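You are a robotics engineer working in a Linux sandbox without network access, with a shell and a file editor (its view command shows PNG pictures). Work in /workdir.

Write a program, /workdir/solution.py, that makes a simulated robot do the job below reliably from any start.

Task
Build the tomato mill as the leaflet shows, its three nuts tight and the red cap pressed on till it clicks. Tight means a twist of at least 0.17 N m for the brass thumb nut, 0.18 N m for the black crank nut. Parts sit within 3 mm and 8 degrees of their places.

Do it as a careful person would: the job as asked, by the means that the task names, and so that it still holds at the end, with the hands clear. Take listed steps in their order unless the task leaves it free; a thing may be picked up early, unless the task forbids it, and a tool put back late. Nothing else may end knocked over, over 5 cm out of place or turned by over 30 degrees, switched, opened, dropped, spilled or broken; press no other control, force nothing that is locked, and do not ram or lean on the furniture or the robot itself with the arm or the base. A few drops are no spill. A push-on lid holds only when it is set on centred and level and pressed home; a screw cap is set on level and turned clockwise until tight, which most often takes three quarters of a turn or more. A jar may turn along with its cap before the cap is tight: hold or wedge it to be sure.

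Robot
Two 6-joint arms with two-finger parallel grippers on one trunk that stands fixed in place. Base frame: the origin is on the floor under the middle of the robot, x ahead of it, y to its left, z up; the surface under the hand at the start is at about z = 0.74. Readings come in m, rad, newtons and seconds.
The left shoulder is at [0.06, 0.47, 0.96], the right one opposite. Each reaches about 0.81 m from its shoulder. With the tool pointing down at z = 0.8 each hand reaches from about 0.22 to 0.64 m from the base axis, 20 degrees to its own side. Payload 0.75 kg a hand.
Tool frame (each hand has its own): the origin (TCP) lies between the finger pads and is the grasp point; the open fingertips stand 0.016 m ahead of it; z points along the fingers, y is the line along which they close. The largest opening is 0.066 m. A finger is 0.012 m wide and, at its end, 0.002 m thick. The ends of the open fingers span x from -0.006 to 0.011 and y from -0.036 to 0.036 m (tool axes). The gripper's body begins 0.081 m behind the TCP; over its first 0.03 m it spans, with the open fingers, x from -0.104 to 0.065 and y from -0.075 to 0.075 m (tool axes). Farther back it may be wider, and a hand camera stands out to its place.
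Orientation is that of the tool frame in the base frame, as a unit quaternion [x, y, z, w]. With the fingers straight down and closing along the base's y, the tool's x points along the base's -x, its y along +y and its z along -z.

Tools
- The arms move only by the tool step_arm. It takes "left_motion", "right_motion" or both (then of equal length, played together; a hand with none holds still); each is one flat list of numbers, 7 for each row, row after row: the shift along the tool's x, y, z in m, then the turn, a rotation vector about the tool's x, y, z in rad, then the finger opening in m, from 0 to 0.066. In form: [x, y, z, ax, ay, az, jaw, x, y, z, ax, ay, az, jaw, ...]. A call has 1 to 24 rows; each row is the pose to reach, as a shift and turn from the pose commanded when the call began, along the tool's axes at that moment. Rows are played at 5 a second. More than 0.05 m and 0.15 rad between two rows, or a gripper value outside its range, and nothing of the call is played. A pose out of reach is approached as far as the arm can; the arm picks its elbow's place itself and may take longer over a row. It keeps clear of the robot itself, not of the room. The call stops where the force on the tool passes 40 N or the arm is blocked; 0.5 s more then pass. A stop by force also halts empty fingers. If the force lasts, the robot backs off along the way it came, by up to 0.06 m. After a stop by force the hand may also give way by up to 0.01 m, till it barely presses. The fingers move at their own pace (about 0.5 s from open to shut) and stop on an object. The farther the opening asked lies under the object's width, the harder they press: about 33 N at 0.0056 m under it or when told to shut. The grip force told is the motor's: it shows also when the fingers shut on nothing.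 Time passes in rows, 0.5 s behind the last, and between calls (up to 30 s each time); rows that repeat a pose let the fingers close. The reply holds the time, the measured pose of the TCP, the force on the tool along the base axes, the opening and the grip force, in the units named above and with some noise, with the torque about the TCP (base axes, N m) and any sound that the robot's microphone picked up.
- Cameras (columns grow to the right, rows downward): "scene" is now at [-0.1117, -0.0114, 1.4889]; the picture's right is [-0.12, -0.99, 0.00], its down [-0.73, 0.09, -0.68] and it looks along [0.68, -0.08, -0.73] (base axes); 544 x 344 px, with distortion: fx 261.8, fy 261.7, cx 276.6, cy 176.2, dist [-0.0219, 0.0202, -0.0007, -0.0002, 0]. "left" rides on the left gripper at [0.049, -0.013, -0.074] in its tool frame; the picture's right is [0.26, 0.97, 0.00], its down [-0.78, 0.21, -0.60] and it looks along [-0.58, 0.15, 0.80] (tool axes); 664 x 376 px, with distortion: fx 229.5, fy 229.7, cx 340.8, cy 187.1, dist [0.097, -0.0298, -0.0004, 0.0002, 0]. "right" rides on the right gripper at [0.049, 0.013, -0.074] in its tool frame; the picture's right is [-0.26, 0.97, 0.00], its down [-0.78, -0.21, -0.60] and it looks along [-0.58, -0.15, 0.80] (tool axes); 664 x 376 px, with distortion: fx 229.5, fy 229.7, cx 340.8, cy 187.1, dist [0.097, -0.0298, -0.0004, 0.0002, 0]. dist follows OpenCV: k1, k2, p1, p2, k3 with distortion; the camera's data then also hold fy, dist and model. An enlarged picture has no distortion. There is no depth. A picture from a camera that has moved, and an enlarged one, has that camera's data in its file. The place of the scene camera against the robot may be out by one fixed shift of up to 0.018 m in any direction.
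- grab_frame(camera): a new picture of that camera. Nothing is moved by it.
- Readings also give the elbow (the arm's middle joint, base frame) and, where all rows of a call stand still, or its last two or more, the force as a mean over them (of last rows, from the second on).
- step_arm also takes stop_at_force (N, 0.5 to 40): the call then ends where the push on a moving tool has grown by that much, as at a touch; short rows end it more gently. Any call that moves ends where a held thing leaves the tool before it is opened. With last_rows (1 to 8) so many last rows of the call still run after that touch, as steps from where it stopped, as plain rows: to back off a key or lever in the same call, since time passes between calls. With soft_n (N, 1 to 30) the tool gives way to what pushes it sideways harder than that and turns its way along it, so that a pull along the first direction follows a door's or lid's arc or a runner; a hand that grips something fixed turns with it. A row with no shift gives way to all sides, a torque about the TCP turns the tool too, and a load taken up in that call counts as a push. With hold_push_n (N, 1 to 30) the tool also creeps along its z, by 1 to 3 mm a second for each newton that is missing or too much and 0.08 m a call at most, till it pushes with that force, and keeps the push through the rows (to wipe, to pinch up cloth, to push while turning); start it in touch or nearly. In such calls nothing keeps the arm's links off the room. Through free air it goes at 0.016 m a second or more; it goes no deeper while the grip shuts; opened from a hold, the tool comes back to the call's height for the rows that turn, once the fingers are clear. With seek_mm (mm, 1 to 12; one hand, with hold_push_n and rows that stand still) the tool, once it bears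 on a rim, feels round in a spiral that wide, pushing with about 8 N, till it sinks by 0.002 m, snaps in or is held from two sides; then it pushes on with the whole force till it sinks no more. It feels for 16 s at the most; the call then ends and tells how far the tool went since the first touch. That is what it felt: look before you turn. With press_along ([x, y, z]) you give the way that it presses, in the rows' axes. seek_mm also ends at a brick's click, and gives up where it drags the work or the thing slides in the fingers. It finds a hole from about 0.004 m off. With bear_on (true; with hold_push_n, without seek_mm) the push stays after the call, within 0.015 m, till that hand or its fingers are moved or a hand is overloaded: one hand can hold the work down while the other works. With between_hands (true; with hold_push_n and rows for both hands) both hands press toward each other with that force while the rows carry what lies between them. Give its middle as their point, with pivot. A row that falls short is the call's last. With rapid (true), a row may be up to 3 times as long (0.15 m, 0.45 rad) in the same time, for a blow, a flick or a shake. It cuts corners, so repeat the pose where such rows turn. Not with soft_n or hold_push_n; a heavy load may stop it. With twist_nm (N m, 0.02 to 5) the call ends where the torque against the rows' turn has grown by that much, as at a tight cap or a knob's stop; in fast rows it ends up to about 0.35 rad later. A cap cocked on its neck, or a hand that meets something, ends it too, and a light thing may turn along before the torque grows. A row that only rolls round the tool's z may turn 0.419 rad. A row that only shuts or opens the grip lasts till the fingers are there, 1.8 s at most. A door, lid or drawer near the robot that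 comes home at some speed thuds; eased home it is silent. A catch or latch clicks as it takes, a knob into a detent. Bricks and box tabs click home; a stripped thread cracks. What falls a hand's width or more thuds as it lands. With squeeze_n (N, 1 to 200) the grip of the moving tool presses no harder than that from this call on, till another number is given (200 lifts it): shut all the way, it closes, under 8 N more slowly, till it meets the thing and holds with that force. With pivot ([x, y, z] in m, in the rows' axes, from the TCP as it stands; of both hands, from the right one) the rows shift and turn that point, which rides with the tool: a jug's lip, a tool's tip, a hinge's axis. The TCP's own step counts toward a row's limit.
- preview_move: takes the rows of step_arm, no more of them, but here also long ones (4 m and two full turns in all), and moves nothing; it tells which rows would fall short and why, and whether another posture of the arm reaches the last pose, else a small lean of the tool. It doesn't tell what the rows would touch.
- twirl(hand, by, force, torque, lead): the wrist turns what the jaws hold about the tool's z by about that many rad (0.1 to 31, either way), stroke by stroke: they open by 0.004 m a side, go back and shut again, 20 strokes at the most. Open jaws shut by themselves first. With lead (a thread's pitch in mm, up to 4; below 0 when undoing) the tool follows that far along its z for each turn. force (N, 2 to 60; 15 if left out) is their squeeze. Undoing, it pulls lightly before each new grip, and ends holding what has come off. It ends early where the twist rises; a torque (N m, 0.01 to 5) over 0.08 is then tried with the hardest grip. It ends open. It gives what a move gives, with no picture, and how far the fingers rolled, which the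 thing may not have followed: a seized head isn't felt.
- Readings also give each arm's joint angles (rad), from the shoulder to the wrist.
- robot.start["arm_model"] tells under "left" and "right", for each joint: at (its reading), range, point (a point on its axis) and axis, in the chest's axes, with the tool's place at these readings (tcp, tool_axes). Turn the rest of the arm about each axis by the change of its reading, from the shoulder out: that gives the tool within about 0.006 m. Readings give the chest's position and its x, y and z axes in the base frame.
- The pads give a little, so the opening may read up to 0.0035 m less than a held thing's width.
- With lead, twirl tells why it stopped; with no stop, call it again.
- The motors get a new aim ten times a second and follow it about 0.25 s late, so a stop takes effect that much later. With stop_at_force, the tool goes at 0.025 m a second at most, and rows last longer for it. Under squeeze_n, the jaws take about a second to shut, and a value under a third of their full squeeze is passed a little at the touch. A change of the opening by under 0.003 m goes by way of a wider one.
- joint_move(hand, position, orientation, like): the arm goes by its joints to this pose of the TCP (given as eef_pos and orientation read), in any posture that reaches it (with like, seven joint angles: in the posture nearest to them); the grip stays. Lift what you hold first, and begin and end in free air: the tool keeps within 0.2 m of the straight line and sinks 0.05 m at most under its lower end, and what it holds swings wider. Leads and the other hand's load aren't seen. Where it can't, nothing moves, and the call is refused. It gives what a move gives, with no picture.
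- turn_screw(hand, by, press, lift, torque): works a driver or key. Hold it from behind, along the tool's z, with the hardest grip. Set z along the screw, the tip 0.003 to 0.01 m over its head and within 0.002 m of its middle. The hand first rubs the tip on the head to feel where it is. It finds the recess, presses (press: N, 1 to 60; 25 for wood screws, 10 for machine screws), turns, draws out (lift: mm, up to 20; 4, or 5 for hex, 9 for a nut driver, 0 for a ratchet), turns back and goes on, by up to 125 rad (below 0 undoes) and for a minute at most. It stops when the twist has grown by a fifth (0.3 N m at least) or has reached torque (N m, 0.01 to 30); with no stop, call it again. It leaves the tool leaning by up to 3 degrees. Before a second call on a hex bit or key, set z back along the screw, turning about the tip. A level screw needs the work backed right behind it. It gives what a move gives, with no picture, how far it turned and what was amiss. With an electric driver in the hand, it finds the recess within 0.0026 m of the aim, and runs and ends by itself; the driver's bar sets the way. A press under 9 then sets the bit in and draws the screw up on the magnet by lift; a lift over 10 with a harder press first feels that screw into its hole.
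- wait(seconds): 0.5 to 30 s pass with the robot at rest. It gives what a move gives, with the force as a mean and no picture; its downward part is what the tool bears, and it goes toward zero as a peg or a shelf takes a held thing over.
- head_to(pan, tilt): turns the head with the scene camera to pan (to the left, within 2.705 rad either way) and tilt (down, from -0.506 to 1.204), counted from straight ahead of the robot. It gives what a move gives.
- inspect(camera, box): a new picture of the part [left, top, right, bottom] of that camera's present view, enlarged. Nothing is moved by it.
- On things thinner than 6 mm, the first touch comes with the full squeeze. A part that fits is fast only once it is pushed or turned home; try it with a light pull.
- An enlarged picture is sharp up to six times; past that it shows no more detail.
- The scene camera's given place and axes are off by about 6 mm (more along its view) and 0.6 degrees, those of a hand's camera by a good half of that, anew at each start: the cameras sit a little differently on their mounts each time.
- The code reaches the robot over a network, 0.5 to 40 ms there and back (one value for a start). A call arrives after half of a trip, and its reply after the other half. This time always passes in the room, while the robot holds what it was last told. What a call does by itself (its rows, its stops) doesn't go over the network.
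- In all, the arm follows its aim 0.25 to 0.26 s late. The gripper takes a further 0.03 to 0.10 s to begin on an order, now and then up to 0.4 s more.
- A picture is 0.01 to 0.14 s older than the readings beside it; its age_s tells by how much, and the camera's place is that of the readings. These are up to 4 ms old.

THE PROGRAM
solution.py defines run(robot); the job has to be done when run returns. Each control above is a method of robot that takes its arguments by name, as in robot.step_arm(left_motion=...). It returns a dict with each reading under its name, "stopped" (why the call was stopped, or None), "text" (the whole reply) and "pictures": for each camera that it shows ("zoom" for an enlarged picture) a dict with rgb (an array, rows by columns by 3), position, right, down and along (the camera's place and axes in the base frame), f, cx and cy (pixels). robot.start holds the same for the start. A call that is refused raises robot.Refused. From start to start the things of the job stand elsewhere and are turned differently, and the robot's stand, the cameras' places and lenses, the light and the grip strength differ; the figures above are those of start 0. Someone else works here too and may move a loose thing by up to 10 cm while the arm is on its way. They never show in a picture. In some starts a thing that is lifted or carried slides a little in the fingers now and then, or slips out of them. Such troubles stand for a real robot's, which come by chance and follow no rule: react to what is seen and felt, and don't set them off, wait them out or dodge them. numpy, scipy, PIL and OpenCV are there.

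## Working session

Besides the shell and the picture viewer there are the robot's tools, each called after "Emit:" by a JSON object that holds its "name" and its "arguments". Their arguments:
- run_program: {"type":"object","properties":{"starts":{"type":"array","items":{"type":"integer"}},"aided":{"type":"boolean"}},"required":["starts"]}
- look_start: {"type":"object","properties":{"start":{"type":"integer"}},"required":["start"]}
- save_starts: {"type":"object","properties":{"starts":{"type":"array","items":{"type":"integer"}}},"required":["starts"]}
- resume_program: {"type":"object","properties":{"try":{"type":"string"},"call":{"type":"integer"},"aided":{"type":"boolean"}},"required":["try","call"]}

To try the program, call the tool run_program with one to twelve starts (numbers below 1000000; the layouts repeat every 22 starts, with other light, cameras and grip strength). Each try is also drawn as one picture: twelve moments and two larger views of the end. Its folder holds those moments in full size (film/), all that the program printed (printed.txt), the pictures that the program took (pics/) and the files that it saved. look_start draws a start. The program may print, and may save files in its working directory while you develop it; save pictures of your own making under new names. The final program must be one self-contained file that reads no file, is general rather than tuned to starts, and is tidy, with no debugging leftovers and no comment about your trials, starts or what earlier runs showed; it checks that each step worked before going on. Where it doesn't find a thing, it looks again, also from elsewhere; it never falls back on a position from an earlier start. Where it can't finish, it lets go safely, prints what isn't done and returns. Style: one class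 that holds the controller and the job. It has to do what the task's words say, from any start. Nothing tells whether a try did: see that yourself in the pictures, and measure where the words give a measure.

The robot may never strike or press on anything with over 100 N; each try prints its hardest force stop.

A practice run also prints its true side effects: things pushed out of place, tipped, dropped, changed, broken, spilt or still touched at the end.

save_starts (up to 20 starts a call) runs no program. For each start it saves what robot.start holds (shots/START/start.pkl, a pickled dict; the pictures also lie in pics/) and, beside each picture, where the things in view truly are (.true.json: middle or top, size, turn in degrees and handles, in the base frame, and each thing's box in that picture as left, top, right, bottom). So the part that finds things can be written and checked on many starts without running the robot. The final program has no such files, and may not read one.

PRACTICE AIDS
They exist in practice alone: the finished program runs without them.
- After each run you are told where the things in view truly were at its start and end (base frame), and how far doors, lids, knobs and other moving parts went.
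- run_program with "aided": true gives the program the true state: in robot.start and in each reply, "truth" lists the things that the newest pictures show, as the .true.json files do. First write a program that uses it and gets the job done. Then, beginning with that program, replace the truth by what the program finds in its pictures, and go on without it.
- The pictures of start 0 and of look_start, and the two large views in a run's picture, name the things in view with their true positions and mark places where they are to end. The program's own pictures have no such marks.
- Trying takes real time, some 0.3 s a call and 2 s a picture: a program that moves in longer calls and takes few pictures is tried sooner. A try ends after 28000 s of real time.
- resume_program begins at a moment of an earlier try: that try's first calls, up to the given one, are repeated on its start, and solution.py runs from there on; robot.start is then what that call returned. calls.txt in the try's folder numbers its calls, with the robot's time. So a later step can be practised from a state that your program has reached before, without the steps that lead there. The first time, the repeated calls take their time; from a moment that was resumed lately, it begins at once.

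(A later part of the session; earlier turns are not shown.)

```bash
cd /workdir; cat src/i_plan.py src/d_grasps.py
```

```text
    # ------------------------------------------------------------ planning

    def balls(self, hand, q, opening, load=None):
        """Balls (x, y, z, radius) that cover an arm from the elbow on, and a load given in the tool's frame."""
        finger = FINGER_BALLS + [0, opening / 2, 0, 0]
        balls = np.vstack([finger, finger * [1, -1, 1, 1], BODY_BALLS] + [load] * (load is not None))
        elbow, wrist = chain(hand, q)[2][2:4]
        return np.vstack([np.c_[apply(self.tool(hand, q), balls[:, :3]), balls[:, 3]],
                          np.c_[np.linspace(wrist, elbow, 7), np.full(7, 0.045)]])

    def obstacles(self, without=None, site=None):
        """Kind and pose of all parts but one; with a site, as they will be when that one's turn comes."""
        poses = {part.name: part.pose for part in self.parts.values() if part is not without and part.pose is not None}
        if site is not None:
            names = list(PARTS)
            poses.update({name: site @ shift(built_place(name)) for name in names[:names.index(without.name)]
                          if not self.parts[name].mounted})
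        return [(PARTS[name], T) for name, T in poses.items()]

    def clearance(self, hand, path, opening, obstacles, load=None, other=None):
        """For each posture of a path, the gap between the arm and the room, the obstacles and other balls."""
        balls = np.array([self.balls(hand, q, opening, load) for q in path])
        P, r = balls[..., :3].reshape(-1, 3), balls[..., 3].ravel()
        gap = np.min([distance(shape, P) for shape in self.furniture] + [P[:, 2] - TABLE], axis=0) - r
        for kind, T in obstacles:
            near = norm(P - middle_of(kind, T)) - r < girth(kind) + 0.04
            if near.any():
                gap[near] = np.minimum(gap[near], distance(SHAPES[kind], apply(inv(T), P[near])) - r[near])
        near = np.zeros(len(P), bool) if other is None else norm(P - other[-10, :3]) < 0.3
        if near.any():
            gap[near] = np.minimum(gap[near], (norm(P[near, None] - other[:, :3]) - other[:, 3]).min(axis=1) - r[near])
        return (gap * nimbleness(r)).reshape(len(path), -1).min(axis=1)

    def route(self, hand, goal):
        """The corners of a clear way through joint space from where the arm is to the goal."""
        arm = self.arms[hand]
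        load, other = None, self.balls(OTHER[hand], self.arms[OTHER[hand]].q, self.arms[OTHER[hand]].opening)
        if arm.held:
            load = part_balls(arm.held.shape)
            load[:, :3] = apply(arm.held.in_hand, load[:, :3])

        def raised(q, k):
            return q + k * (RAISED - q) * [0, 1, 1, 1, 1, 0]

        random = np.random.default_rng(0)
        options = [[]] + [[raised(arm.q, a), raised(goal, b)] for a, b in product((0.3, 0.6, 1.0), repeat=2)]
        options += [[raised(q, random.uniform(0, 1)) + random.normal(0, [0.15, 0.15, 0.15, 0.2, 0.3, 0.6])
                     for q in (arm.q, goal)] for _ in range(40)]
        best = np.inf, None
        for count, vias in enumerate(options):
            if best[0] < 0.2 + 0.03 * count:
                break
            corners = [arm.q] + [np.clip(q, JOINT_LOW, JOINT_HIGH) for q in vias] + [goal]
            path = [arm.q] + self.in_steps(hand, corners, 0.018)
            gaps = self.clearance(hand, path, arm.opening, self.obstacles(arm.held), load, other)
            steps = np.arange(len(path))
            wanted = np.minimum(0.03, np.minimum(gaps[0] + 0.003 * steps, gaps[-1] + 0.003 * steps[::-1]))
            cost = 0.003 * len(path) + np.sum((np.maximum(wanted - gaps, 0) / 0.012) ** 2)
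            if cost < best[0] and np.all(gaps > np.minimum(wanted, 0.012) - 0.006):
                best = cost, corners
        if best[1] is None:
            raise Trouble('the %s arm finds no clear way' % hand)
        return best[1]

    def ease(self, hand, places, ways, height):
        """Postures and their cost for each place of a part and each of the grasps ways.

        The hand has to come from the stand-off and to hold the part at the given height above its place."""
        T = places[..., None, :, :] @ np.array([grasp.pose for grasp in ways])
        T = np.stack([T, backed(T), shift(height * Z) @ T], axis=-3)
        offsets, flex, base, tip, _ = np.split(self.arms[hand].error, ERROR_GROUPS)
        paths = inverse(hand, shift(-base) @ T @ shift(-tip)) - offsets - flex * joint_loads(hand, RAISED)
        return paths, posture_cost(paths).max(axis=-1)

    def crowding(self, hand, path, opening, obstacles, kind, T):
        """The cost of the room that a hand lacks along a path that begins at a part with the pose T."""
        gap = self.clearance(hand, path[:1], opening, [(kind, T)] + obstacles)[0]
        if gap > 0.003:
            gap = min(gap, self.clearance(hand, path[1:], opening, obstacles).min())
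        return np.interp(gap, (0.003, 0.005, 0.007, 0.015), (12, 8, 1, 0)) if gap > 0.003 else np.inf

    def best_place(self, hand, grasp, kind, places, paths, costs, obstacles):
        """The cost and the pose of that one of a part's like poses at which a grasp works best."""
        least, place = np.inf, None
        for i in np.argsort(costs):
            if costs[i] < least - 0.1:
                cost = costs[i] + self.crowding(hand, paths[i], grasp.opening, obstacles, kind, places[i])
                least, place = (cost, places[i]) if cost < least else (least, place)
        return least, place

    def fitters(self, part):
        """The hands that may mount a part: one of them has to hold the crank against the black nut."""
        return [self.worker] if part.kind == 'black' else list(SIDE)

    def transfer(self, part, source, target, final, obstacles):
        """The best way for one hand to carry a part to a place on the table or, if final, in the mill; or None."""
        ways, period = [grasp for grasp in grasps(part.kind) if grasp.final or not final], KINDS[part.kind].turn
        ends, options, best = (source @ spins(period), target @ spins(period * final)), [], None
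        for hand in self.fitters(part) if final else SIDE:
            eased = (self.ease(hand, ends[0], ways, LIFT),
                     self.ease(hand, ends[1], ways, SEATS[part.name].clear * MM if final else LIFT))
            options += [(grasp.cost + sum(cost[:, i].min() for _, cost in eased), hand, grasp,
                         [(paths[:, i], cost[:, i]) for paths, cost in eased]) for i, grasp in enumerate(ways)]
        for hope, hand, grasp, eased in sorted(options, key=lambda option: option[0]):
            if hope >= (best.cost - 0.2 if best else np.inf):
                break
            second, end = self.best_place(hand, grasp, part.kind, ends[1], *eased[1], obstacles)
            if end is not None:
                first, start = self.best_place(hand, grasp, part.kind, ends[0], *eased[0], obstacles)
                if grasp.cost + first + second < (best.cost if best else np.inf):
                    best = Transfer(grasp.cost + first + second, hand,
                                    grasp._replace(pose=inv(source) @ start @ grasp.pose),
                                    inv(target) @ end @ inv(start) @ source)
        return best

    def gap_to(self, part, a, b):
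        """How far a part's footprint lies from the stretches between the points a and b."""
        points = np.linspace(*spine(part.kind, part.pose), 7)
        return np.min([gap_to_line(p, a, b) for p in points], axis=0) - KINDS[part.kind].half_width

    def stand_sweep(self, goals):
        """The stand's spine at some moments of its way to one or many goals."""
        now = self.parts['stand'].pose
        return [spine('stand', now + t * (goals - now)) for t in np.linspace(0, 1, 5)]

    def in_the_way(self, part, goals):
        """Whether a part lies where the stand has to pass, or too near its goal to be taken from there."""
        sweep = self.stand_sweep(goals)
        gaps = [self.gap_to(part, a, b) - KINDS['stand'].half_width for a, b in sweep]
        moves = norm(sweep[0][0] - sweep[-1][0]) + norm(sweep[0][1] - sweep[-1][1]) > 0.012
        return moves & (np.min(gaps, axis=0) < 0.012)

    def choose_site(self):
        """The pose for the stand, within the arms' reach from above, that takes the least work to get to."""
        now = self.parts['stand'].pose
        sites = np.array([shift([x, y, 0]) @ now @ spin(a) for x in np.arange(-26, 9) * 0.01
                          for y in np.arange(-30, 31) * 0.01 for a in np.arange(-10, 11) * 0.1])
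        sites = sites[(workability(sites) > 0.016) & (np.min(spine('stand', sites), axis=0)[:, 0] > 0.27)]
        work = sum(norm((sites - now) @ [s * STUD * MM, 0, 0, 1]) for s in (1, -1)) / 0.1
        moves = {}
        for part, name in product(self.lying(), SEATS):
            if name == part.name or part.kind == PARTS[name] == 'brass':
                gain = HAND * np.sin(min(0.6, max(grasp.tilt for grasp in grasps(part.kind) if grasp.final)))
                need = []
                for hand in SIDE:
                    serves = norm((sites @ np.r_[built_place(name), 1] - np.r_[shoulder(hand), 1])[:, :2]) < 0.54 + gain
                    far = norm((part.pose[:3, 3] - shoulder(hand))[:2])
                    need.append(np.where(serves, (far > 0.575 + gain) + 2.5 * (far > 0.72), 9))
                moves[part.name, name] = np.maximum(np.min(need, axis=0), self.in_the_way(part, sites))
        first, second = (name for name in SEATS if PARTS[name] == 'brass')
        work += sum(count for (name, _), count in moves.items() if PARTS[name] != 'brass')
        work += np.minimum(moves[first, first] + moves[second, second], moves[first, second] + moves[second, first])
        return sites[work.argmin()]

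    def mounting(self, part, source, site):
        """The best way to mount a part from a pose on the table, once its turn has come; or None."""
        goal = self.seat(part) if self.parts[SEATS[part.name].support].mounted else site @ shift(built_place(part.name))
        return self.transfer(part, source, goal, True, self.obstacles(part, site))

    def free_spots(self, part):
        """Places on the table that have room for a part, however it is turned, and the room to spare."""
        radius = KINDS[part.kind].radius + KINDS[part.kind].middle
        spots = np.array([shift([x, y, TABLE]) for x in np.arange(0.215 + radius, 0.62, 0.025)
                          for y in np.arange(-0.6, 0.57, 0.025)])
        room = np.min([distance(shape, spots[:, :3, 3] + 0.01 * Z) for shape in self.furniture]
                      + [gap_to_line(spots[:, :2, 3], *spine(other.kind, other.pose)) - KINDS[other.kind].half_width
                         for other in self.lying() if other is not part], axis=0) - radius
        return spots[room > 0.012], room[room > 0.012]

    def choose_rest(self, hand):
        """A place on the table, best the one it came from, where a part can be stood as it is held."""
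        part = self.arms[hand].held
        places = np.vstack([part.source[None], *(self.free_spots(part)[0][:, None] @ spins(np.pi / 4))])
        places = places[places[:, 2, 3] < TABLE + 0.005]
        grasp = Grasp(inv(part.in_hand), 0, self.arms[hand].opening + 0.018, 0, False, 0)
        paths, costs = self.ease(hand, places, [grasp], LIFT)
        costs = costs[:, 0] + 10 * norm((places - part.source)[:, :2, 3])
        place = self.best_place(hand, grasp, part.kind, places, paths[:, 0], costs, self.obstacles(part))[1]
        if place is None:
            raise Trouble('there is no place to put the %s down' % part.name)
        return place

    def choose_spot(self, part, site):
        """A move to a free place on the table, from which the part can be mounted or at least passed on."""
        kind, seat = KINDS[part.kind], SEATS[part.name]
        radius, (spots, room) = kind.radius + kind.middle, self.free_spots(part)
        new = np.min([norm(spots[:, :2, 3] - p[:2]) for p in [part.pose[:3, 3]] + part.visited], axis=0) > 0.037
        spots, room = spots[new], room[new]
        swept = np.min([gap_to_line(spots[:, :2, 3], a, b) for a, b in self.stand_sweep(site)], axis=0)
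        swept = swept < KINDS['stand'].half_width + radius + 0.02
        ways, seats = grasps(part.kind), site @ shift(built_place(part.name)) @ spins(kind.turn)
        now, later = self.obstacles(part), self.obstacles(part, site)
        give, take, detour = [], [], []
        for hand in SIDE:
            there = self.ease(hand, spots[:, None] @ spins(np.pi / 4), ways, LIFT)[1].min(axis=1)
            there += [grasp.cost for grasp in ways]
            give.append((there + self.ease(hand, part.pose @ spins(kind.turn), ways, LIFT)[1].min(axis=0)).min(axis=1))
            paths, costs = self.ease(hand, seats, ways, seat.clear * MM)
            mount = [self.best_place(hand, grasp, part.kind, seats, paths[:, i], costs[:, i], later)[0]
                     if grasp.final and hand in self.fitters(part) else np.inf for i, grasp in enumerate(ways)]
            take.append((there + mount).min(axis=1) + np.where(swept, np.inf, 0))
            detour.append(10 + min(mount) + np.minimum(3 * there.min(axis=1), 10)
                          + 10 * norm(spots[:, :2, 3] - shoulder(hand)[:2]))
        detour = np.min(detour, axis=0)
        extra = 2 * np.maximum(0, 1 - room / 0.04) + 2 * norm(spots[:, :2, 3] - part.pose[:2, 3])
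        hope = np.min(give, axis=0) + np.minimum(np.min(take, axis=0), detour) + extra
        best, tried = (np.inf, None, None), []
        for i in np.argsort(hope):
            if hope[i] + 0.3 * len(tried) >= best[0] or len(tried) == 30:
                break
            if all(norm(spots[i, :3, 3] - other) > 0.03 for other in tried):
                tried.append(spots[i, :3, 3])
                first = self.transfer(part, part.pose, spots[i], False, now)
                if first:
                    second = not swept[i] and self.mounting(part, spots[i] @ first.turn, site)
                    cost = first.cost + (second.cost if second else detour[i]) + extra[i]
                    best = (cost, first, spots[i] @ first.turn) if cost < best[0] else best
        return best

    def choose_drag(self, site):
        """The best next pull on one of the stand's posts toward a site: hand, grasp and the shift."""
        stand, best = self.parts['stand'], (np.inf, None)
        for s in (1, -1):
            post = shift([s * STUD * MM, 0, 0])
            left = ((site - stand.pose) @ post)[:3, 3]
            by = left * min(1.0, 0.1 / (norm(left) + 1e-9))
            ways = [Grasp(post @ pinch((0, 0, height), azimuth, tilt, depth=10), 0.0148, 0.036, tilt, False,
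                          (height - 45) / 50 + (tilt - 0.75) ** 2)
                    for height in (50, 75) for azimuth in np.arange(24) * np.pi / 12 for tilt in (0.65, 0.8, 0.95)]
            places = np.array([shift(t * by) @ stand.pose for t in (0, 0.33, 0.67, 1.1)])
            for hand in SIDE:
                paths, costs = self.ease(hand, places, ways, 0)
                costs = costs.max(axis=0) + [grasp.cost for grasp in ways] - 8 * norm(left) / max(
                    norm((site - stand.pose) @ [k * STUD * MM, 0, 0, 1]) for k in (1, -1))
                for i in np.argsort(costs):
                    if costs[i] < best[0]:
                        cost = costs[i] + self.crowding(hand, np.vstack(paths[:, i, :2]), ways[i].opening,
                                                        self.obstacles(stand), 'stand', stand.pose)
                        best = (cost, (hand, ways[i], by)) if cost < best[0] else best
        if best[1] is None:
            raise Trouble('no hand can pull the stand')
        return best[1]

    def swept(self, hand, q):
        """An arm's balls for each of the rolls through which it can turn a nut."""
        return np.array([self.balls(hand, np.r_[q[:5], SIDE[hand] * roll], NUT_OPENING) for roll in ROLLS])

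    def choose_hold(self, worker, q):
        """A grasp on the crank's pin for the other hand, and the rolls that it leaves to the worker at q."""
        hand, crank, swept = OTHER[worker], self.parts['crank'], self.swept(worker, q)
        ways = [Grasp(pinch((PIN, 0, 28), azimuth, tilt, depth=10) @ spin(flip), 0.0089, 0.028, tilt, False, 0)
                for azimuth, tilt, flip in product(np.arange(36) * np.pi / 18, np.arange(0.8, 1.6, 0.12), (0, np.pi))]
        paths, costs = self.ease(hand, crank.pose, ways, 0)
        best = np.inf, None
        for i in np.argsort(costs):
            if costs[i] + 3 >= best[0]:
                break
            balls = np.vstack([self.balls(hand, posture, ways[i].opening) for posture in paths[i, :2]])
            gaps = (norm(swept[:, :, None, :3] - balls[:, :3]) - swept[..., 3:] - balls[:, 3]).min(axis=(1, 2))
            blocked = np.r_[-1, np.flatnonzero(gaps < 0.014), len(ROLLS)]
            k = np.diff(blocked).argmax()
            free = ROLLS[blocked[k] + 1:blocked[k + 1]]
            if len(free) > 5:
                cost = costs[i] + 16 / np.ptp(free) + self.crowding(
                    hand, paths[i, :2], ways[i].opening, self.obstacles(crank), 'crank', crank.pose)
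                best = (cost, (ways[i], free[[0, -1]])) if cost < best[0] else best
        return best[1]

    def choose_lookout(self, hand, part):
        """A posture from which a free hand's camera sees a part on the mill from the side."""
        worker, sight = OTHER[hand], unit(np.array([-0.42, -0.11 * SIDE[hand], 0.9]))
        aimed = pose(rot(unit(np.cross(sight, Z)) * angle(sight, Z))) @ shift(-self.arms[hand].mount[:3, 3])
        ways = list(product(np.arange(24) * np.pi / 12, (0.3, 0.45, 0.6), (0.25, 0.3, 0.35)))
        focus = self.seat(part)[:3, 3] + [0, 0, SEATS[part.name].entry * MM + KINDS[part.kind].height / 2 - 0.02]
        eyes = np.array([shift(focus) @ pose(rot_z(bearing) @ rot_y(np.pi / 2 + dip)) @ shift(-far * Z)
                         for bearing, dip, far in ways])
        postures = inverse(hand, eyes[:, None] @ spins(np.pi / 6) @ aimed)
        costs = posture_cost(postures) + np.array([[3 * dip + 10 * far] for _, dip, far in ways])
        other = self.balls(worker, self.arms[worker].q, OPEN)
        if part.kind == 'brass':
            other = np.vstack([*self.swept(worker, self.arms[worker].q)[::2, 2 * len(FINGER_BALLS):], other])
        best = np.inf, None
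        for i in np.argsort(costs.min(axis=1)):
            q, cost = postures[i, costs[i].argmin()], costs[i].min()
            if cost < best[0] and self.clearance(hand, [q], OPEN, self.obstacles(), other=other)[0] > 0.05:
                view = self.placed(SimpleNamespace(camera=worker, arms={worker: (self.arms[worker].q, self.arms[worker].opening)},
                                                   f=400, centre=np.zeros(2), size=np.zeros(2)))
                view.eye = eyes[i]
                shown, whole = (len(outline(view, [(part.shape, part.pose)], screens, margin=-2000)[0])
                                for screens in (self.screens_for(view, part), []))
                cost += 6 * (1 - shown / max(whole, 1))
                best = (cost, q) if cost < best[0] else best
        return best[1]

# ---------------------------------------------------------------- grasps

# pose: the tool in the part's frame; final: good enough to mount the part with, not just to move it.
Grasp = namedtuple('Grasp', 'pose width opening tilt final cost')
Transfer = namedtuple('Transfer', 'cost hand grasp turn')
TILTS = (0.0, 0.15, 0.3, 0.45, 0.6, 0.7, 0.8, 0.9, 1.0, 1.1, -0.2)
EASY_MARGINS = np.array([0.2, 0.2, 0.45, 0.5, 0.53, 0.6, 0.2, 0.2, 0.3, 0.5, 0.15, 0.6])
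LEAST_MARGINS = np.tile([0.06, 0.02, 0.05, 0.1, 0.04, 0.08], 2)
STAND_OFF, LIFT = 0.055, 0.04


def pinch(point, azimuth, tilt, lean=0.0, depth=6.0, floor=1.5):
    """The tool's pose with its pads on a point (mm) at depth behind the tips, and the tips above floor."""
    R = rot_z(azimuth) @ rot_x(lean) @ rot_y(np.pi - tilt)
    p = np.array(point, float) - R @ [np.clip(8 * abs(tilt), 0, 3), 0, 16 - depth]
    lowest = min((p + R @ [x, 0, 16])[2] for x in (-1, 8.6))
    return pose(R, (p + max(0.0, floor - lowest) * Z) * MM)


def grasps(kind):
    """The ways to take a part that stands upright."""
    found = []

    def add(point, width, azimuths=(0.0,), steepest=0.8, room=18, cost=0.0, **how):
        for azimuth, tilt in product(azimuths, TILTS):
            found.append(Grasp(pinch(rot_z(azimuth) @ point if 'lean' in how else point, azimuth, tilt, **how),
                               width * MM, (width + room) * MM, tilt, abs(tilt) <= steepest, cost + 1.5 * tilt ** 2))

    if kind == 'bowl':
        for s in (1, -1):
            add((0, 56.5 * s, 43), 4, room=26, lean=-0.29 * s, depth=8)
    elif kind == 'hopper':
        for s, azimuth in product((1, -1), (-0.6, -0.3, 0.0, 0.3, 0.6)):
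            add((0, 68.2 * s, 56), 3, [azimuth], room=26, cost=azimuth ** 2, lean=-0.38 * s, depth=9)
    elif kind == 'sieve':
        add((0, 0, 13), 16, steepest=0.3, depth=7, floor=5)
    elif kind == 'rotor':
        add((0, 0, 60), 10.8, np.arange(6) * np.pi / 12, depth=9)
    elif kind == 'bridge':
        for x in (-40, 0, 25, 60):
            add((x, 0, 5), 24, cost=((x - 25) / 60) ** 2, depth=4)
        for lean in (-0.12, 0.12):
            add((0, 0, 7), 24, steepest=-1, cost=2.0, lean=lean, depth=4)
    elif kind == 'crank':
        add((24, 0, 5), 20, [np.pi], depth=4)
        add((28, 0, 5), 20, [0.0], cost=0.5, depth=4)
        add((PIN, 0, 32), 8.9, np.arange(24) * np.pi / 12, cost=2.0, depth=8)
    elif kind == 'grip':
        add((0, 0, 21), 25, depth=8)
        add((0, 0, 29), 24, steepest=-1, cost=1.0, depth=5)
    elif kind == 'cap':
        add((0, 0, 8), 17.3, steepest=0.45, floor=2.5)
    else:
        add((0, 0, 8.8), 24.9 if kind == 'brass' else 27.5, steepest=0, floor=2.5)
    return found


def backed(T, far=STAND_OFF):
    """Where one or many tool poses are come to from: back along the fingers, or more steeply if they slant much."""
    back = -T[..., :3, 2]
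    rise = np.clip((0.8 - back[..., 2:]) * 6, 0, 1.2) * (back[..., 2:] > 0.45)
    moved = np.array(T)
    moved[..., :3, 3] += far * unit(back + rise * Z)
    return moved


def finger_balls():
    """Balls (x, y, z, radius in mm) that fill one finger, counted from its pad."""
    balls = []
    for t, count in ((0.025, 3), (0.12, 3), (0.24, 3), (0.38, 3), (0.56, 3), (0.8, 3), (1.1, 2), (1.4, 2)):
        r = 0.8 + 10.1 * t
        balls += [(x, 1.0 + 15.9 * t, 16 - 60 * t, r) for x in np.linspace(r - 1 - 21.5 * t, 8.6 + 12.2 * t - r, count)]
    return np.array(balls)


FINGER_BALLS = finger_balls() * MM
BODY_BALLS = np.array([(x, y, -97, 16) for x in (-21, 6) for y in np.linspace(-61, 61, 7)]
                      + [(x, 0, z, 26) for x in (-42, -62, -82) for z in (-102, -130)]
                      + [(46, y, z, 23) for y in (-16, 16) for z in (-90, -112)]
                      + [(0, 0, z, 42) for z in (-135, -165, -200)]) * MM
DECK = block([(x, y, z) for x in (-300, 175) for y in (-700, 700) for z in (0, 833)])


def nimbleness(radius):
    """The gaps round the fingertips' small balls count for more: they are led more closely."""
    return np.clip(6 * MM / radius, 1, 5)


def part_balls(shape):
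    points = edges(shape, np.array([9.0, 0, 0]), 0.014)[0]
    return np.c_[points, np.full(len(points), 6 * MM)]


def posture_cost(q):
    """Grows as an arm stretches, folds, or nears a joint's limit or the wrist's singularity."""
    margins = np.concatenate([q - JOINT_LOW, JOINT_HIGH - q], axis=-1)
    cost = 2.0 * np.sum(np.clip(1 - margins / EASY_MARGINS, 0, 1) ** 2, axis=-1)
    cost += 0.15 * q[..., 3] ** 2 + 0.03 * q[..., 5] ** 2 + 6 * np.clip(2 - (margins / LEAST_MARGINS).min(axis=-1), 0, 1)
    return np.where(np.all(margins > LEAST_MARGINS, axis=-1), cost, np.inf)


def spine(kind, T):
    """The ends of the line along a part's footprint; the footprint lies within half_width of it."""
    kind = KINDS[kind]
    return [(T @ [kind.middle + s * (kind.radius - kind.half_width), 0, 0, 1])[..., :2] for s in (1, -1)]


def middle_of(kind, T):
    return apply(T, [KINDS[kind].middle, 0, KINDS[kind].height / 2])


def girth(kind):
    return np.hypot(KINDS[kind].radius, KINDS[kind].height / 2)


def depth_doubt(kind, ray):
    """A part that is a little larger than its model looks nearer; ray leads from the camera to it."""
    along = np.r_[ray * (0.005 + 0.2 * MM / girth(kind)), 0, 0, 0]
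    return np.outer(along, along)


def spins(period):
    """Turns about z in steps of period, or all round if that is 0."""
    return np.array([spin(a) for a in np.arange(0, 2 * np.pi - 1e-6, period or np.pi / 18)])
```

```bash
cd /workdir; cat src/b_shapes.py src/c_vision.py
```

```text
# ---------------------------------------------------------------- shapes (built in mm, kept in m)

STUD, PIN = 93.7, 58.1
Shape = namedtuple('Shape', 'curves flanks cones blocks balls', defaults=([], [], [], [], []))


def join(*pieces):
    return Shape(*(sum(field, []) for field in zip(*pieces)))


def curve(points, closed=False):
    P = np.array(points, float) * MM
    if closed:
        P = np.vstack([P, P[:1]])
    return Shape(curves=[(P, np.r_[0, np.cumsum(norm(np.diff(P, axis=0)))])])


def circle(r, z, x=0.0):
    a = np.linspace(0, 2 * np.pi, 96, endpoint=False)
    return curve(np.c_[x + r * np.cos(a), r * np.sin(a), np.full(96, z)], True)


def lathe(profile, x=0.0, rims=(), flanks=()):
    """A body of revolution; rims: corners that show as circles; flanks: stretches with an outline."""
    cones = [np.array([x, *a, *b]) * MM for a, b in zip(profile, profile[1:])]
    return join(Shape(cones=cones, flanks=[cones[i] for i in flanks]), *(circle(*profile[i], x) for i in rims))


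def block(corners):
    planes = ConvexHull(np.array(corners, float) * MM).equations
    return Shape(blocks=[np.unique(planes.round(7), axis=0)])


def at_height(outline, z):
    return np.c_[outline, np.full(len(outline), z)]


def prism(outline, z0, z1, foot=False, uprights=False):
    low, top = at_height(outline, z0), at_height(outline, z1)
    return join(block(np.vstack([low, top])), curve(top, True), *[curve(low, True)] * foot,
                *[curve(ends) for ends in zip(low, top)] * uprights)


def oblong(x0, x1, half):
    return np.array([(x1, half), (x0, half), (x0, -half), (x1, -half)], float)


def rounded(x0, x1, half, r):
    return np.array([corner + r * np.array([np.cos(a), np.sin(a)])
                     for i, corner in enumerate(oblong(x0 + r, x1 - r, half - r))
                     for a in np.linspace(0, np.pi / 2, 7) + i * np.pi / 2])


def post(x):
    return lathe([(7.4, 13), (7.4, 135.2), (3, 135.2), (3, 157), (2, 158), (0, 158)], x, (1, 4), (0, 2))


def tab(s):
    corners = np.array([(74, 11.9), (105.7, 11.9), (105.7, -11.9), (74, -11.9)]) * [s, 1]
    return join(block(np.vstack([at_height(corners, 63.3), at_height(corners, 65.8)])),
                curve(at_height(corners, 65.8)), circle(3.65, 65.8, STUD * s))


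def blade(a):
    low = np.array([(12, 0, 0), (44.1, 0, 0)]) @ rot_z(a).T
    top = at_height(oblong(12, 44.3, 0.9), 20.3) @ rot_z(a + 0.368).T
    return join(block(np.vstack([low, top])), curve(top[[1, 0, 3, 2]]), curve([low[1], (top[0] + top[3]) / 2]))


def nut(r, top, height, knurl):
    return lathe([(0, 0), (8, 0), (8, knurl), (r, knurl), (r, height - 1), (top, height), (3.05, height), (0, height)],
                 rims=(1, 3, 5, 6), flanks=(1, 3))


def finger(s, opening):
    tip = np.array([(-1, 0.2, 16), (8.6, 0.2, 16), (8.6, 1.85, 16), (-1, 1.85, 16)])
    run = np.array([(-22.5, 6, -44), (20.8, 6, -44), (20.8, 27.8, -44), (-22.5, 27.8, -44)]) - tip
    bulge = np.array([(x, y, z) for x, z in ((21, -48), (28, -57), (30, -62), (29, -69), (20, -73)) for y in (0, 30)])
    body, bulge, edge = ((P + [0, opening / 2 / MM, 0]) * [1, s, 1] for P in (
        np.vstack([tip, tip + 1.4 * run]), bulge, np.vstack([tip[0] + 0.9 * run[0], tip[:3], tip[2] + 0.7 * run[2]])))
    return join(block(body), block(bulge), curve(edge))


def fingers(opening):
    return join(finger(1, opening), finger(-1, opening))


SHAPES = {
    'stand': join(prism(rounded(-114.3, 114.3, 59.3, 24.9), 0, 13), post(STUD), post(-STUD),
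                  lathe([(43.3, 13), (41.2, 17.5), (37.6, 13)], rims=(0, 1, 2))),
    'bowl': lathe([(0, 3.7), (32, 3.7), (48, 22), (57.4, 51.4), (61, 51.8), (52, 22), (33, 0)], rims=(1, 3, 4)),
    'hopper': join(tab(1), tab(-1),
                   lathe([(41.6, 0), (41.6, 2.9), (48.1, 2.9), (48.1, 10), (70.1, 65.8), (73.7, 65.8), (50.6, 10),
                          (50.6, 0), (41.6, 0)], rims=(1, 2, 4, 5), flanks=(5,))),
    'sieve': lathe([(46.9, 0), (46.9, 2.3), (8, 2.3), (8, 20), (3.6, 20), (0, 20)], rims=(1, 2, 3, 4), flanks=(2,)),
    'rotor': join(lathe([(0, 19), (12.6, 19), (12.6, 24), (5.4, 24), (5.4, 71.9), (0, 71.9)], 0, (2, 4), (1, 3)),
                  prism(oblong(-3.4, 3.4, 3.4), 71.9, 79.8, uprights=True),
                  lathe([(3, 79.8), (3, 91), (2, 92), (0, 92)], rims=(2,), flanks=(0,)),
                  *(blade(k * np.pi / 2) for k in range(4))),
    'bridge': join(prism(oblong(-105.7, 105.7, 11.9), 0, 9.2, foot=True, uprights=True),
                   circle(5.9, 9.5), circle(3.4, 9.5, STUD), circle(3.4, 9.5, -STUD)),
    'crank': join(prism(rounded(-11.5, 67.8, 10, 7.6), 0, 8.8, foot=True),
                  curve(at_height(oblong(-3.8, 3.8, 3.8), 8.8), True),
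                  lathe([(4.43, 8.8), (4.43, 45.6), (3.1, 45.6), (3.1, 53.9), (2.1, 54.9), (0, 54.9)],
                        PIN, (0, 1, 4), (0, 2))),
    'grip': lathe([(0, 0), (9.95, 0), (12.4, 9), (12.7, 18), (12.4, 27), (9.95, 36), (5.85, 36), (0, 36)],
                  rims=(1, 5, 6), flanks=(1, 2, 3, 4)),
    'brass': nut(12.6, 11.7, 13, 4.0),
    'black': nut(14.0, 13.5, 14, 4.0),
    'cap': lathe([(0, 0), (8.67, 0), (8.67, 12.85), (8, 14), (0, 14)], rims=(1, 2), flanks=(1,)),
}


def edges(shape, eye, spacing):
    """Points and tangents of a shape's edges and outlines, for an eye in the shape's frame."""
    curves = list(shape.curves)
    for x, r0, z0, r1, z1 in shape.flanks:
        cosine = (r0 + (r1 - r0) * (eye[2] - z0) / (z1 - z0)) / (np.hypot(eye[0] - x, eye[1]) + 1e-9)
        if abs(cosine) < 0.97:
            for a in np.arctan2(eye[1], eye[0] - x) + np.arccos(cosine) * np.array([1, -1]):
                ends = np.array([[x + r * np.cos(a), r * np.sin(a), z] for r, z in ((r0, z0), (r1, z1))])
                curves.append((ends, np.array([0, np.hypot(r1 - r0, z1 - z0)])))
    points, tangents = [], []
    for P, run in curves:
        count = max(int(run[-1] / spacing), 12 if len(P) > 40 else 1)
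        at = (np.arange(count) + 0.5) * run[-1] / count
        i = np.searchsorted(run, at) - 1
        tangents.append(unit(P[i + 1] - P[i]))
        points.append(P[i] + tangents[-1] * (at - run[i])[:, None])
    return np.vstack(points), np.vstack(tangents)


def hidden(shape, P, eye, slack):
    """Which of the points P the shape hides from the eye; a slack below 0 swells its blocks."""
    D = eye - P
    near = 0.8 * MM / norm(D)
    found = np.zeros(len(P), bool)
    with np.errstate(divide='ignore', invalid='ignore'):
        for x, r0, z0, r1, z1 in shape.cones:
            px, py = P[:, 0] - x, P[:, 1]
            if z0 == z1:
                t = (z0 - P[:, 2]) / D[:, 2]
                r = np.hypot(px + t * D[:, 0], py + t * D[:, 1])
                found |= (t > near) & (t < 1) & (r > min(r0, r1)) & (r < max(r0, r1))
                continue
            slope = (r1 - r0) / (z1 - z0)
            r, dr = r0 - 0.05 * MM + slope * (P[:, 2] - z0), slope * D[:, 2]
            a = D[:, 0] ** 2 + D[:, 1] ** 2 - dr ** 2
            b = px * D[:, 0] + py * D[:, 1] - r * dr
            root = np.sqrt(b * b - a * (px * px + py * py - r * r))
            for t in ((-b - root) / a, (-b + root) / a):
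                z = P[:, 2] + t * D[:, 2]
                found |= (t > near) & (t < 1) & (z > min(z0, z1)) & (z < max(z0, z1))
        for planes in shape.blocks:
            rate = D @ planes[:, :3].T
            t = -(P @ planes[:, :3].T + planes[:, 3] + slack) / rate
            enter, leave = np.where(rate < 0, t, 0).max(axis=1), np.where(rate >= 0, t, 1).min(axis=1)
            found |= np.maximum(enter, 0) < np.minimum(leave, 1)
    for balls in shape.balls:
        found |= np.any(gap_to_line(balls[:, None, :3], P, eye) < balls[:, 3:], axis=0)
    return found


def distance(shape, P):
    """How far the points P, in the shape's frame, lie from its surface."""
    least = np.full(len(P), np.inf)
    for x, r0, z0, r1, z1 in shape.cones:
        r, z, dr, dz = np.hypot(P[:, 0] - x, P[:, 1]) - r0, P[:, 2] - z0, r1 - r0, z1 - z0
        t = np.clip((r * dr + z * dz) / (dr * dr + dz * dz), 0, 1)
        least = np.minimum(least, np.hypot(r - t * dr, z - t * dz))
    for planes in shape.blocks:
        least = np.minimum(least, (P @ planes[:, :3].T + planes[:, 3]).max(axis=1))
    return least


# ---------------------------------------------------------------- pictures
# A body is a pair of a shape and its pose. Screens are bodies that only hide others.

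def make_picture(rgb, f, centre, eye):
    """An undistorted picture; eye is the camera's pose in the frame that bodies are given in."""
    log = np.log(cv2.GaussianBlur(rgb.astype(np.float32), (0, 0), 0.8) + 14)
    grey = log.mean(axis=2, keepdims=True)
    return SimpleNamespace(rgb=rgb, f=f, centre=np.array(centre), eye=eye, size=np.array(rgb.shape[1::-1]),
                           image=grey + 2.0 * cv2.GaussianBlur(log - grey, (0, 0), 0.7), half=None, field=None)


def halved(picture):
    if picture.half is None:
        picture.half = make_picture(cv2.pyrDown(picture.rgb), picture.f / 2, picture.centre / 2, None)
    picture.half.eye = picture.eye
    return picture.half


def project(picture, P):
    C = apply(inv(picture.eye), P)
    return picture.centre + picture.f * C[..., :2] / np.maximum(C[..., 2:], 1e-4), C[..., 2]


def on_plane(picture, uv, z):
    """Where the rays through the pixels uv meet the level plane at height z."""
    ray = ((np.asarray(uv) - picture.centre) / picture.f) @ picture.eye[:3, :2].T + picture.eye[:3, 2]
    return picture.eye[:3, 3] + ray * (z - picture.eye[2, 3]) / np.minimum(ray[..., 2:], -1e-3)


def outline(picture, bodies, screens=(), pixels=5.0, margin=3):
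    """The bodies' visible edge points: in space, in the picture, and their normals there."""
    eye, found = picture.eye[:3, 3], []
    for shape, T in bodies:
        local = apply(inv(T), eye)
        depth = max(0.05, min(norm(P[0] - local) for P, _ in shape.curves))
        P, tangent = edges(shape, local, pixels * depth / picture.f)
        found.append((apply(T, P), tangent @ T[:3, :3].T))
    P, tangent = (np.vstack(x) for x in zip(*found))
    uv, depth = project(picture, P)
    along = (project(picture, P + 1e-4 * tangent)[0] - uv) * depth[:, None] / (1e-4 * picture.f)
    keep = (depth > 0.02) & np.all((uv > margin) & (uv < picture.size - 1 - margin), axis=1) & (norm(along) > 0.25)
    for group, slack in ((bodies, 0.2 * MM), (screens, -1.0 * MM)):
        for shape, T in group:
            if keep.any():
                keep[keep] = ~hidden(shape, apply(inv(T), P[keep]), apply(inv(T), eye), slack)
    return P[keep], uv[keep], unit(along[keep])[:, ::-1] * [1, -1]


def steps_across(picture, uv, normal, reach=7):
    """Strength and sub-pixel offset of the picture's edges along each normal."""
    s = np.arange(-reach - 2, reach + 3)
    line, side = uv[:, None] + s[:, None] * normal[:, None], (normal[:, ::-1] * [1, -1])[:, None]
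    profile = sum(cv2.remap(picture.image, (line + k * side).astype(np.float32), None, cv2.INTER_LINEAR,
                            borderMode=cv2.BORDER_REPLICATE) for k in (-1.5, 0, 1.5)) / 3
    slope = norm(profile[:, 2:] - profile[:, :-2])
    a, b, c = slope[:, :-2], slope[:, 1:-1], slope[:, 2:]
    peak, strength = (b > a) & (b >= c), np.maximum(b - 0.035, 0)
    offset = s[2:-2] + np.where(peak, 0.5 * (a - c) / np.minimum(a - 2 * b + c, -1e-9), 0)
    return np.where(peak, strength / (strength + 0.1), 0), offset


Fit = namedtuple('Fit', 'move information share count')


def fit(pictures, bodies, pivot, prior, screens=(), reaches=(6, 4, 3, 2), start=np.zeros(6)):
    """Moves the bodies as one, about the pivot, till their edges meet those of the pictures.

    prior is the covariance of the move. share tells how many of the count edge points were met."""
    move, stiffness = np.array(start, float), np.linalg.inv(prior)
    for reach in reaches:
        moved, terms = [(shape, nudged(T, move, pivot)) for shape, T in bodies], []
        scale = 2 ** max(0, int(np.ceil(np.log2(reach / 6))))
        for picture in pictures:
            for _ in range(scale.bit_length() - 1):
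                picture = halved(picture)
            P, uv, normal = outline(picture, moved, screens)
            if len(P) >= 4:
                C = apply(inv(picture.eye), P)
                slope = np.c_[normal, -(normal * C[:, :2]).sum(1) / C[:, 2]] * (picture.f / C[:, 2:])
                slope = slope @ picture.eye[:3, :3].T
                terms.append((np.c_[slope, np.cross(P - pivot - move[:3], slope)], *steps_across(picture, uv, normal)))
        if not terms:
            if scale > 1:
                continue
            return Fit(np.zeros(6), np.zeros((6, 6)), 0.0, 0)
        J, strength, offset = (np.vstack(x) for x in zip(*terms))
        step, each = np.zeros(6), np.arange(len(J))
        for width in reach / scale * np.array([1.0, 0.8, 0.6, 0.5, 0.5]):
            miss = offset - (J @ step)[:, None]
            score = strength * np.exp(-0.5 * (miss / width) ** 2)
            best = each, score.argmax(axis=1)
            weight = score[best] / (1 + (miss[best] / width) ** 2)
            information = J.T @ (J * weight[:, None])
            step = np.linalg.solve(information + stiffness, J.T @ (weight * offset[best]) - stiffness @ move)
        move = np.r_[move[:3] + step[:3], rotvec(rot(step[3:]) @ rot(move[3:]))]
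    met = (np.abs(miss[best]) < np.maximum(1.2, 0.27 * MM * norm(J[:, :3]))) & (strength[best] > 0.2)
    return Fit(move, information, float(met.mean()), len(J))


def directions(picture):
    """The picture's edge directions as doubled angles, saturating with contrast."""
    if picture.field is None:
        gx, gy = (cv2.Sobel(picture.image, cv2.CV_32F, i, 1 - i, scale=0.25) for i in (1, 0))
        xx, yy, xy = (gx * gx).sum(2), (gy * gy).sum(2), (gx * gy).sum(2)
        picture.field = cv2.GaussianBlur(np.dstack([xx - yy, 2 * xy]) / (xx + yy + 0.15 ** 2)[..., None], (0, 0), 1.0)
    return picture.field


def doubled(normal):
    return np.c_[normal[:, 0] ** 2 - normal[:, 1] ** 2, 2 * normal[:, 0] * normal[:, 1]]


def agreement(picture, bodies, screens=()):
    """How well the picture's edges run along the bodies' outline, from -1 to 1."""
    _, uv, normal = outline(picture, bodies, screens, pixels=2.5)
    u, v = np.round(uv).astype(int).T
    return float((directions(picture)[v, u] * doubled(normal)).sum() / max(len(uv), 8))


def slide(picture, bodies, reach, screens=(), count=3):
    """The best scores and shifts, in pixels and within reach, of the bodies' outline over the picture."""
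    uv, scale = outline(picture, bodies, margin=-reach)[1], 1
    while len(uv) and np.ptp(uv, axis=0).max() / scale > 130 and scale < 4:
        picture, scale = halved(picture), 2 * scale
    reach = int(reach / scale) + 1
    _, uv, normal = outline(picture, bodies, screens, pixels=2.5, margin=-reach // 2)
    if len(uv) < 4:
        return []
    cell, pad = np.round(uv).astype(int), 2 * reach + 2
    low = cell.min(axis=0)
    template = np.zeros((*(np.ptp(cell, axis=0) + 1)[::-1], 2), np.float32)
    np.add.at(template, (cell[:, 1] - low[1], cell[:, 0] - low[0]), doubled(normal) / len(uv))
    u, v = low + pad - reach
    window = np.pad(directions(picture), ((pad, pad), (pad, pad), (0, 0)))[
        v:v + template.shape[0] + 2 * reach, u:u + template.shape[1] + 2 * reach]
    score = cv2.matchTemplate(window, template, cv2.TM_CCORR)
    v, u = np.nonzero(score >= cv2.dilate(score, np.ones((5, 5), np.uint8)))
    return [(score[v[i], u[i]], (np.array([u[i], v[i]]) - reach) * scale) for i in np.argsort(-score[v, u])[:count]]


def surprise(found, prior):
    return found.move @ np.linalg.solve(prior, found.move)


def merit(found, prior):
    return found.share - 0.003 * surprise(found, prior)


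def match(picture, bodies, pivot, prior, screens=(), count=3):
    """Like fit, but first searches the picture as far as the prior allows."""
    uv, depth = project(picture, pivot)
    gain = np.c_[np.eye(2), -(uv - picture.centre) / picture.f] @ picture.eye[:3, :3].T * picture.f / max(depth, 0.02)
    blur = gain @ prior[:3, :3] @ gain.T + np.eye(2)
    reach = min(3.0 * np.sqrt(np.linalg.eigvalsh(blur)[1]), 150)
    starts = [np.zeros(2)] + [by for _, by in slide(picture, bodies, int(reach), screens, count)] * bool(reach > 5)
    size = max(norm(apply(T, P) - pivot).max() for shape, T in bodies for P, _ in shape.curves)
    swing = 2.5 * np.sqrt(np.trace(prior[3:, 3:])) * size * picture.f / max(depth, 0.02)
    reaches = [(5, 4, 3, 2, 2)] + [(r, r / 2, r / 2, 6, 4, 3, 2, 2) for r in (12, 24, 48) if r < 1.5 * swing]
    fits = [fit([picture], bodies, pivot, prior, screens, steps, prior[:, :3] @ gain.T @ np.linalg.solve(blur, by))
            for by in starts for steps in reaches]
    return max(fits, key=lambda found: merit(found, prior))
```

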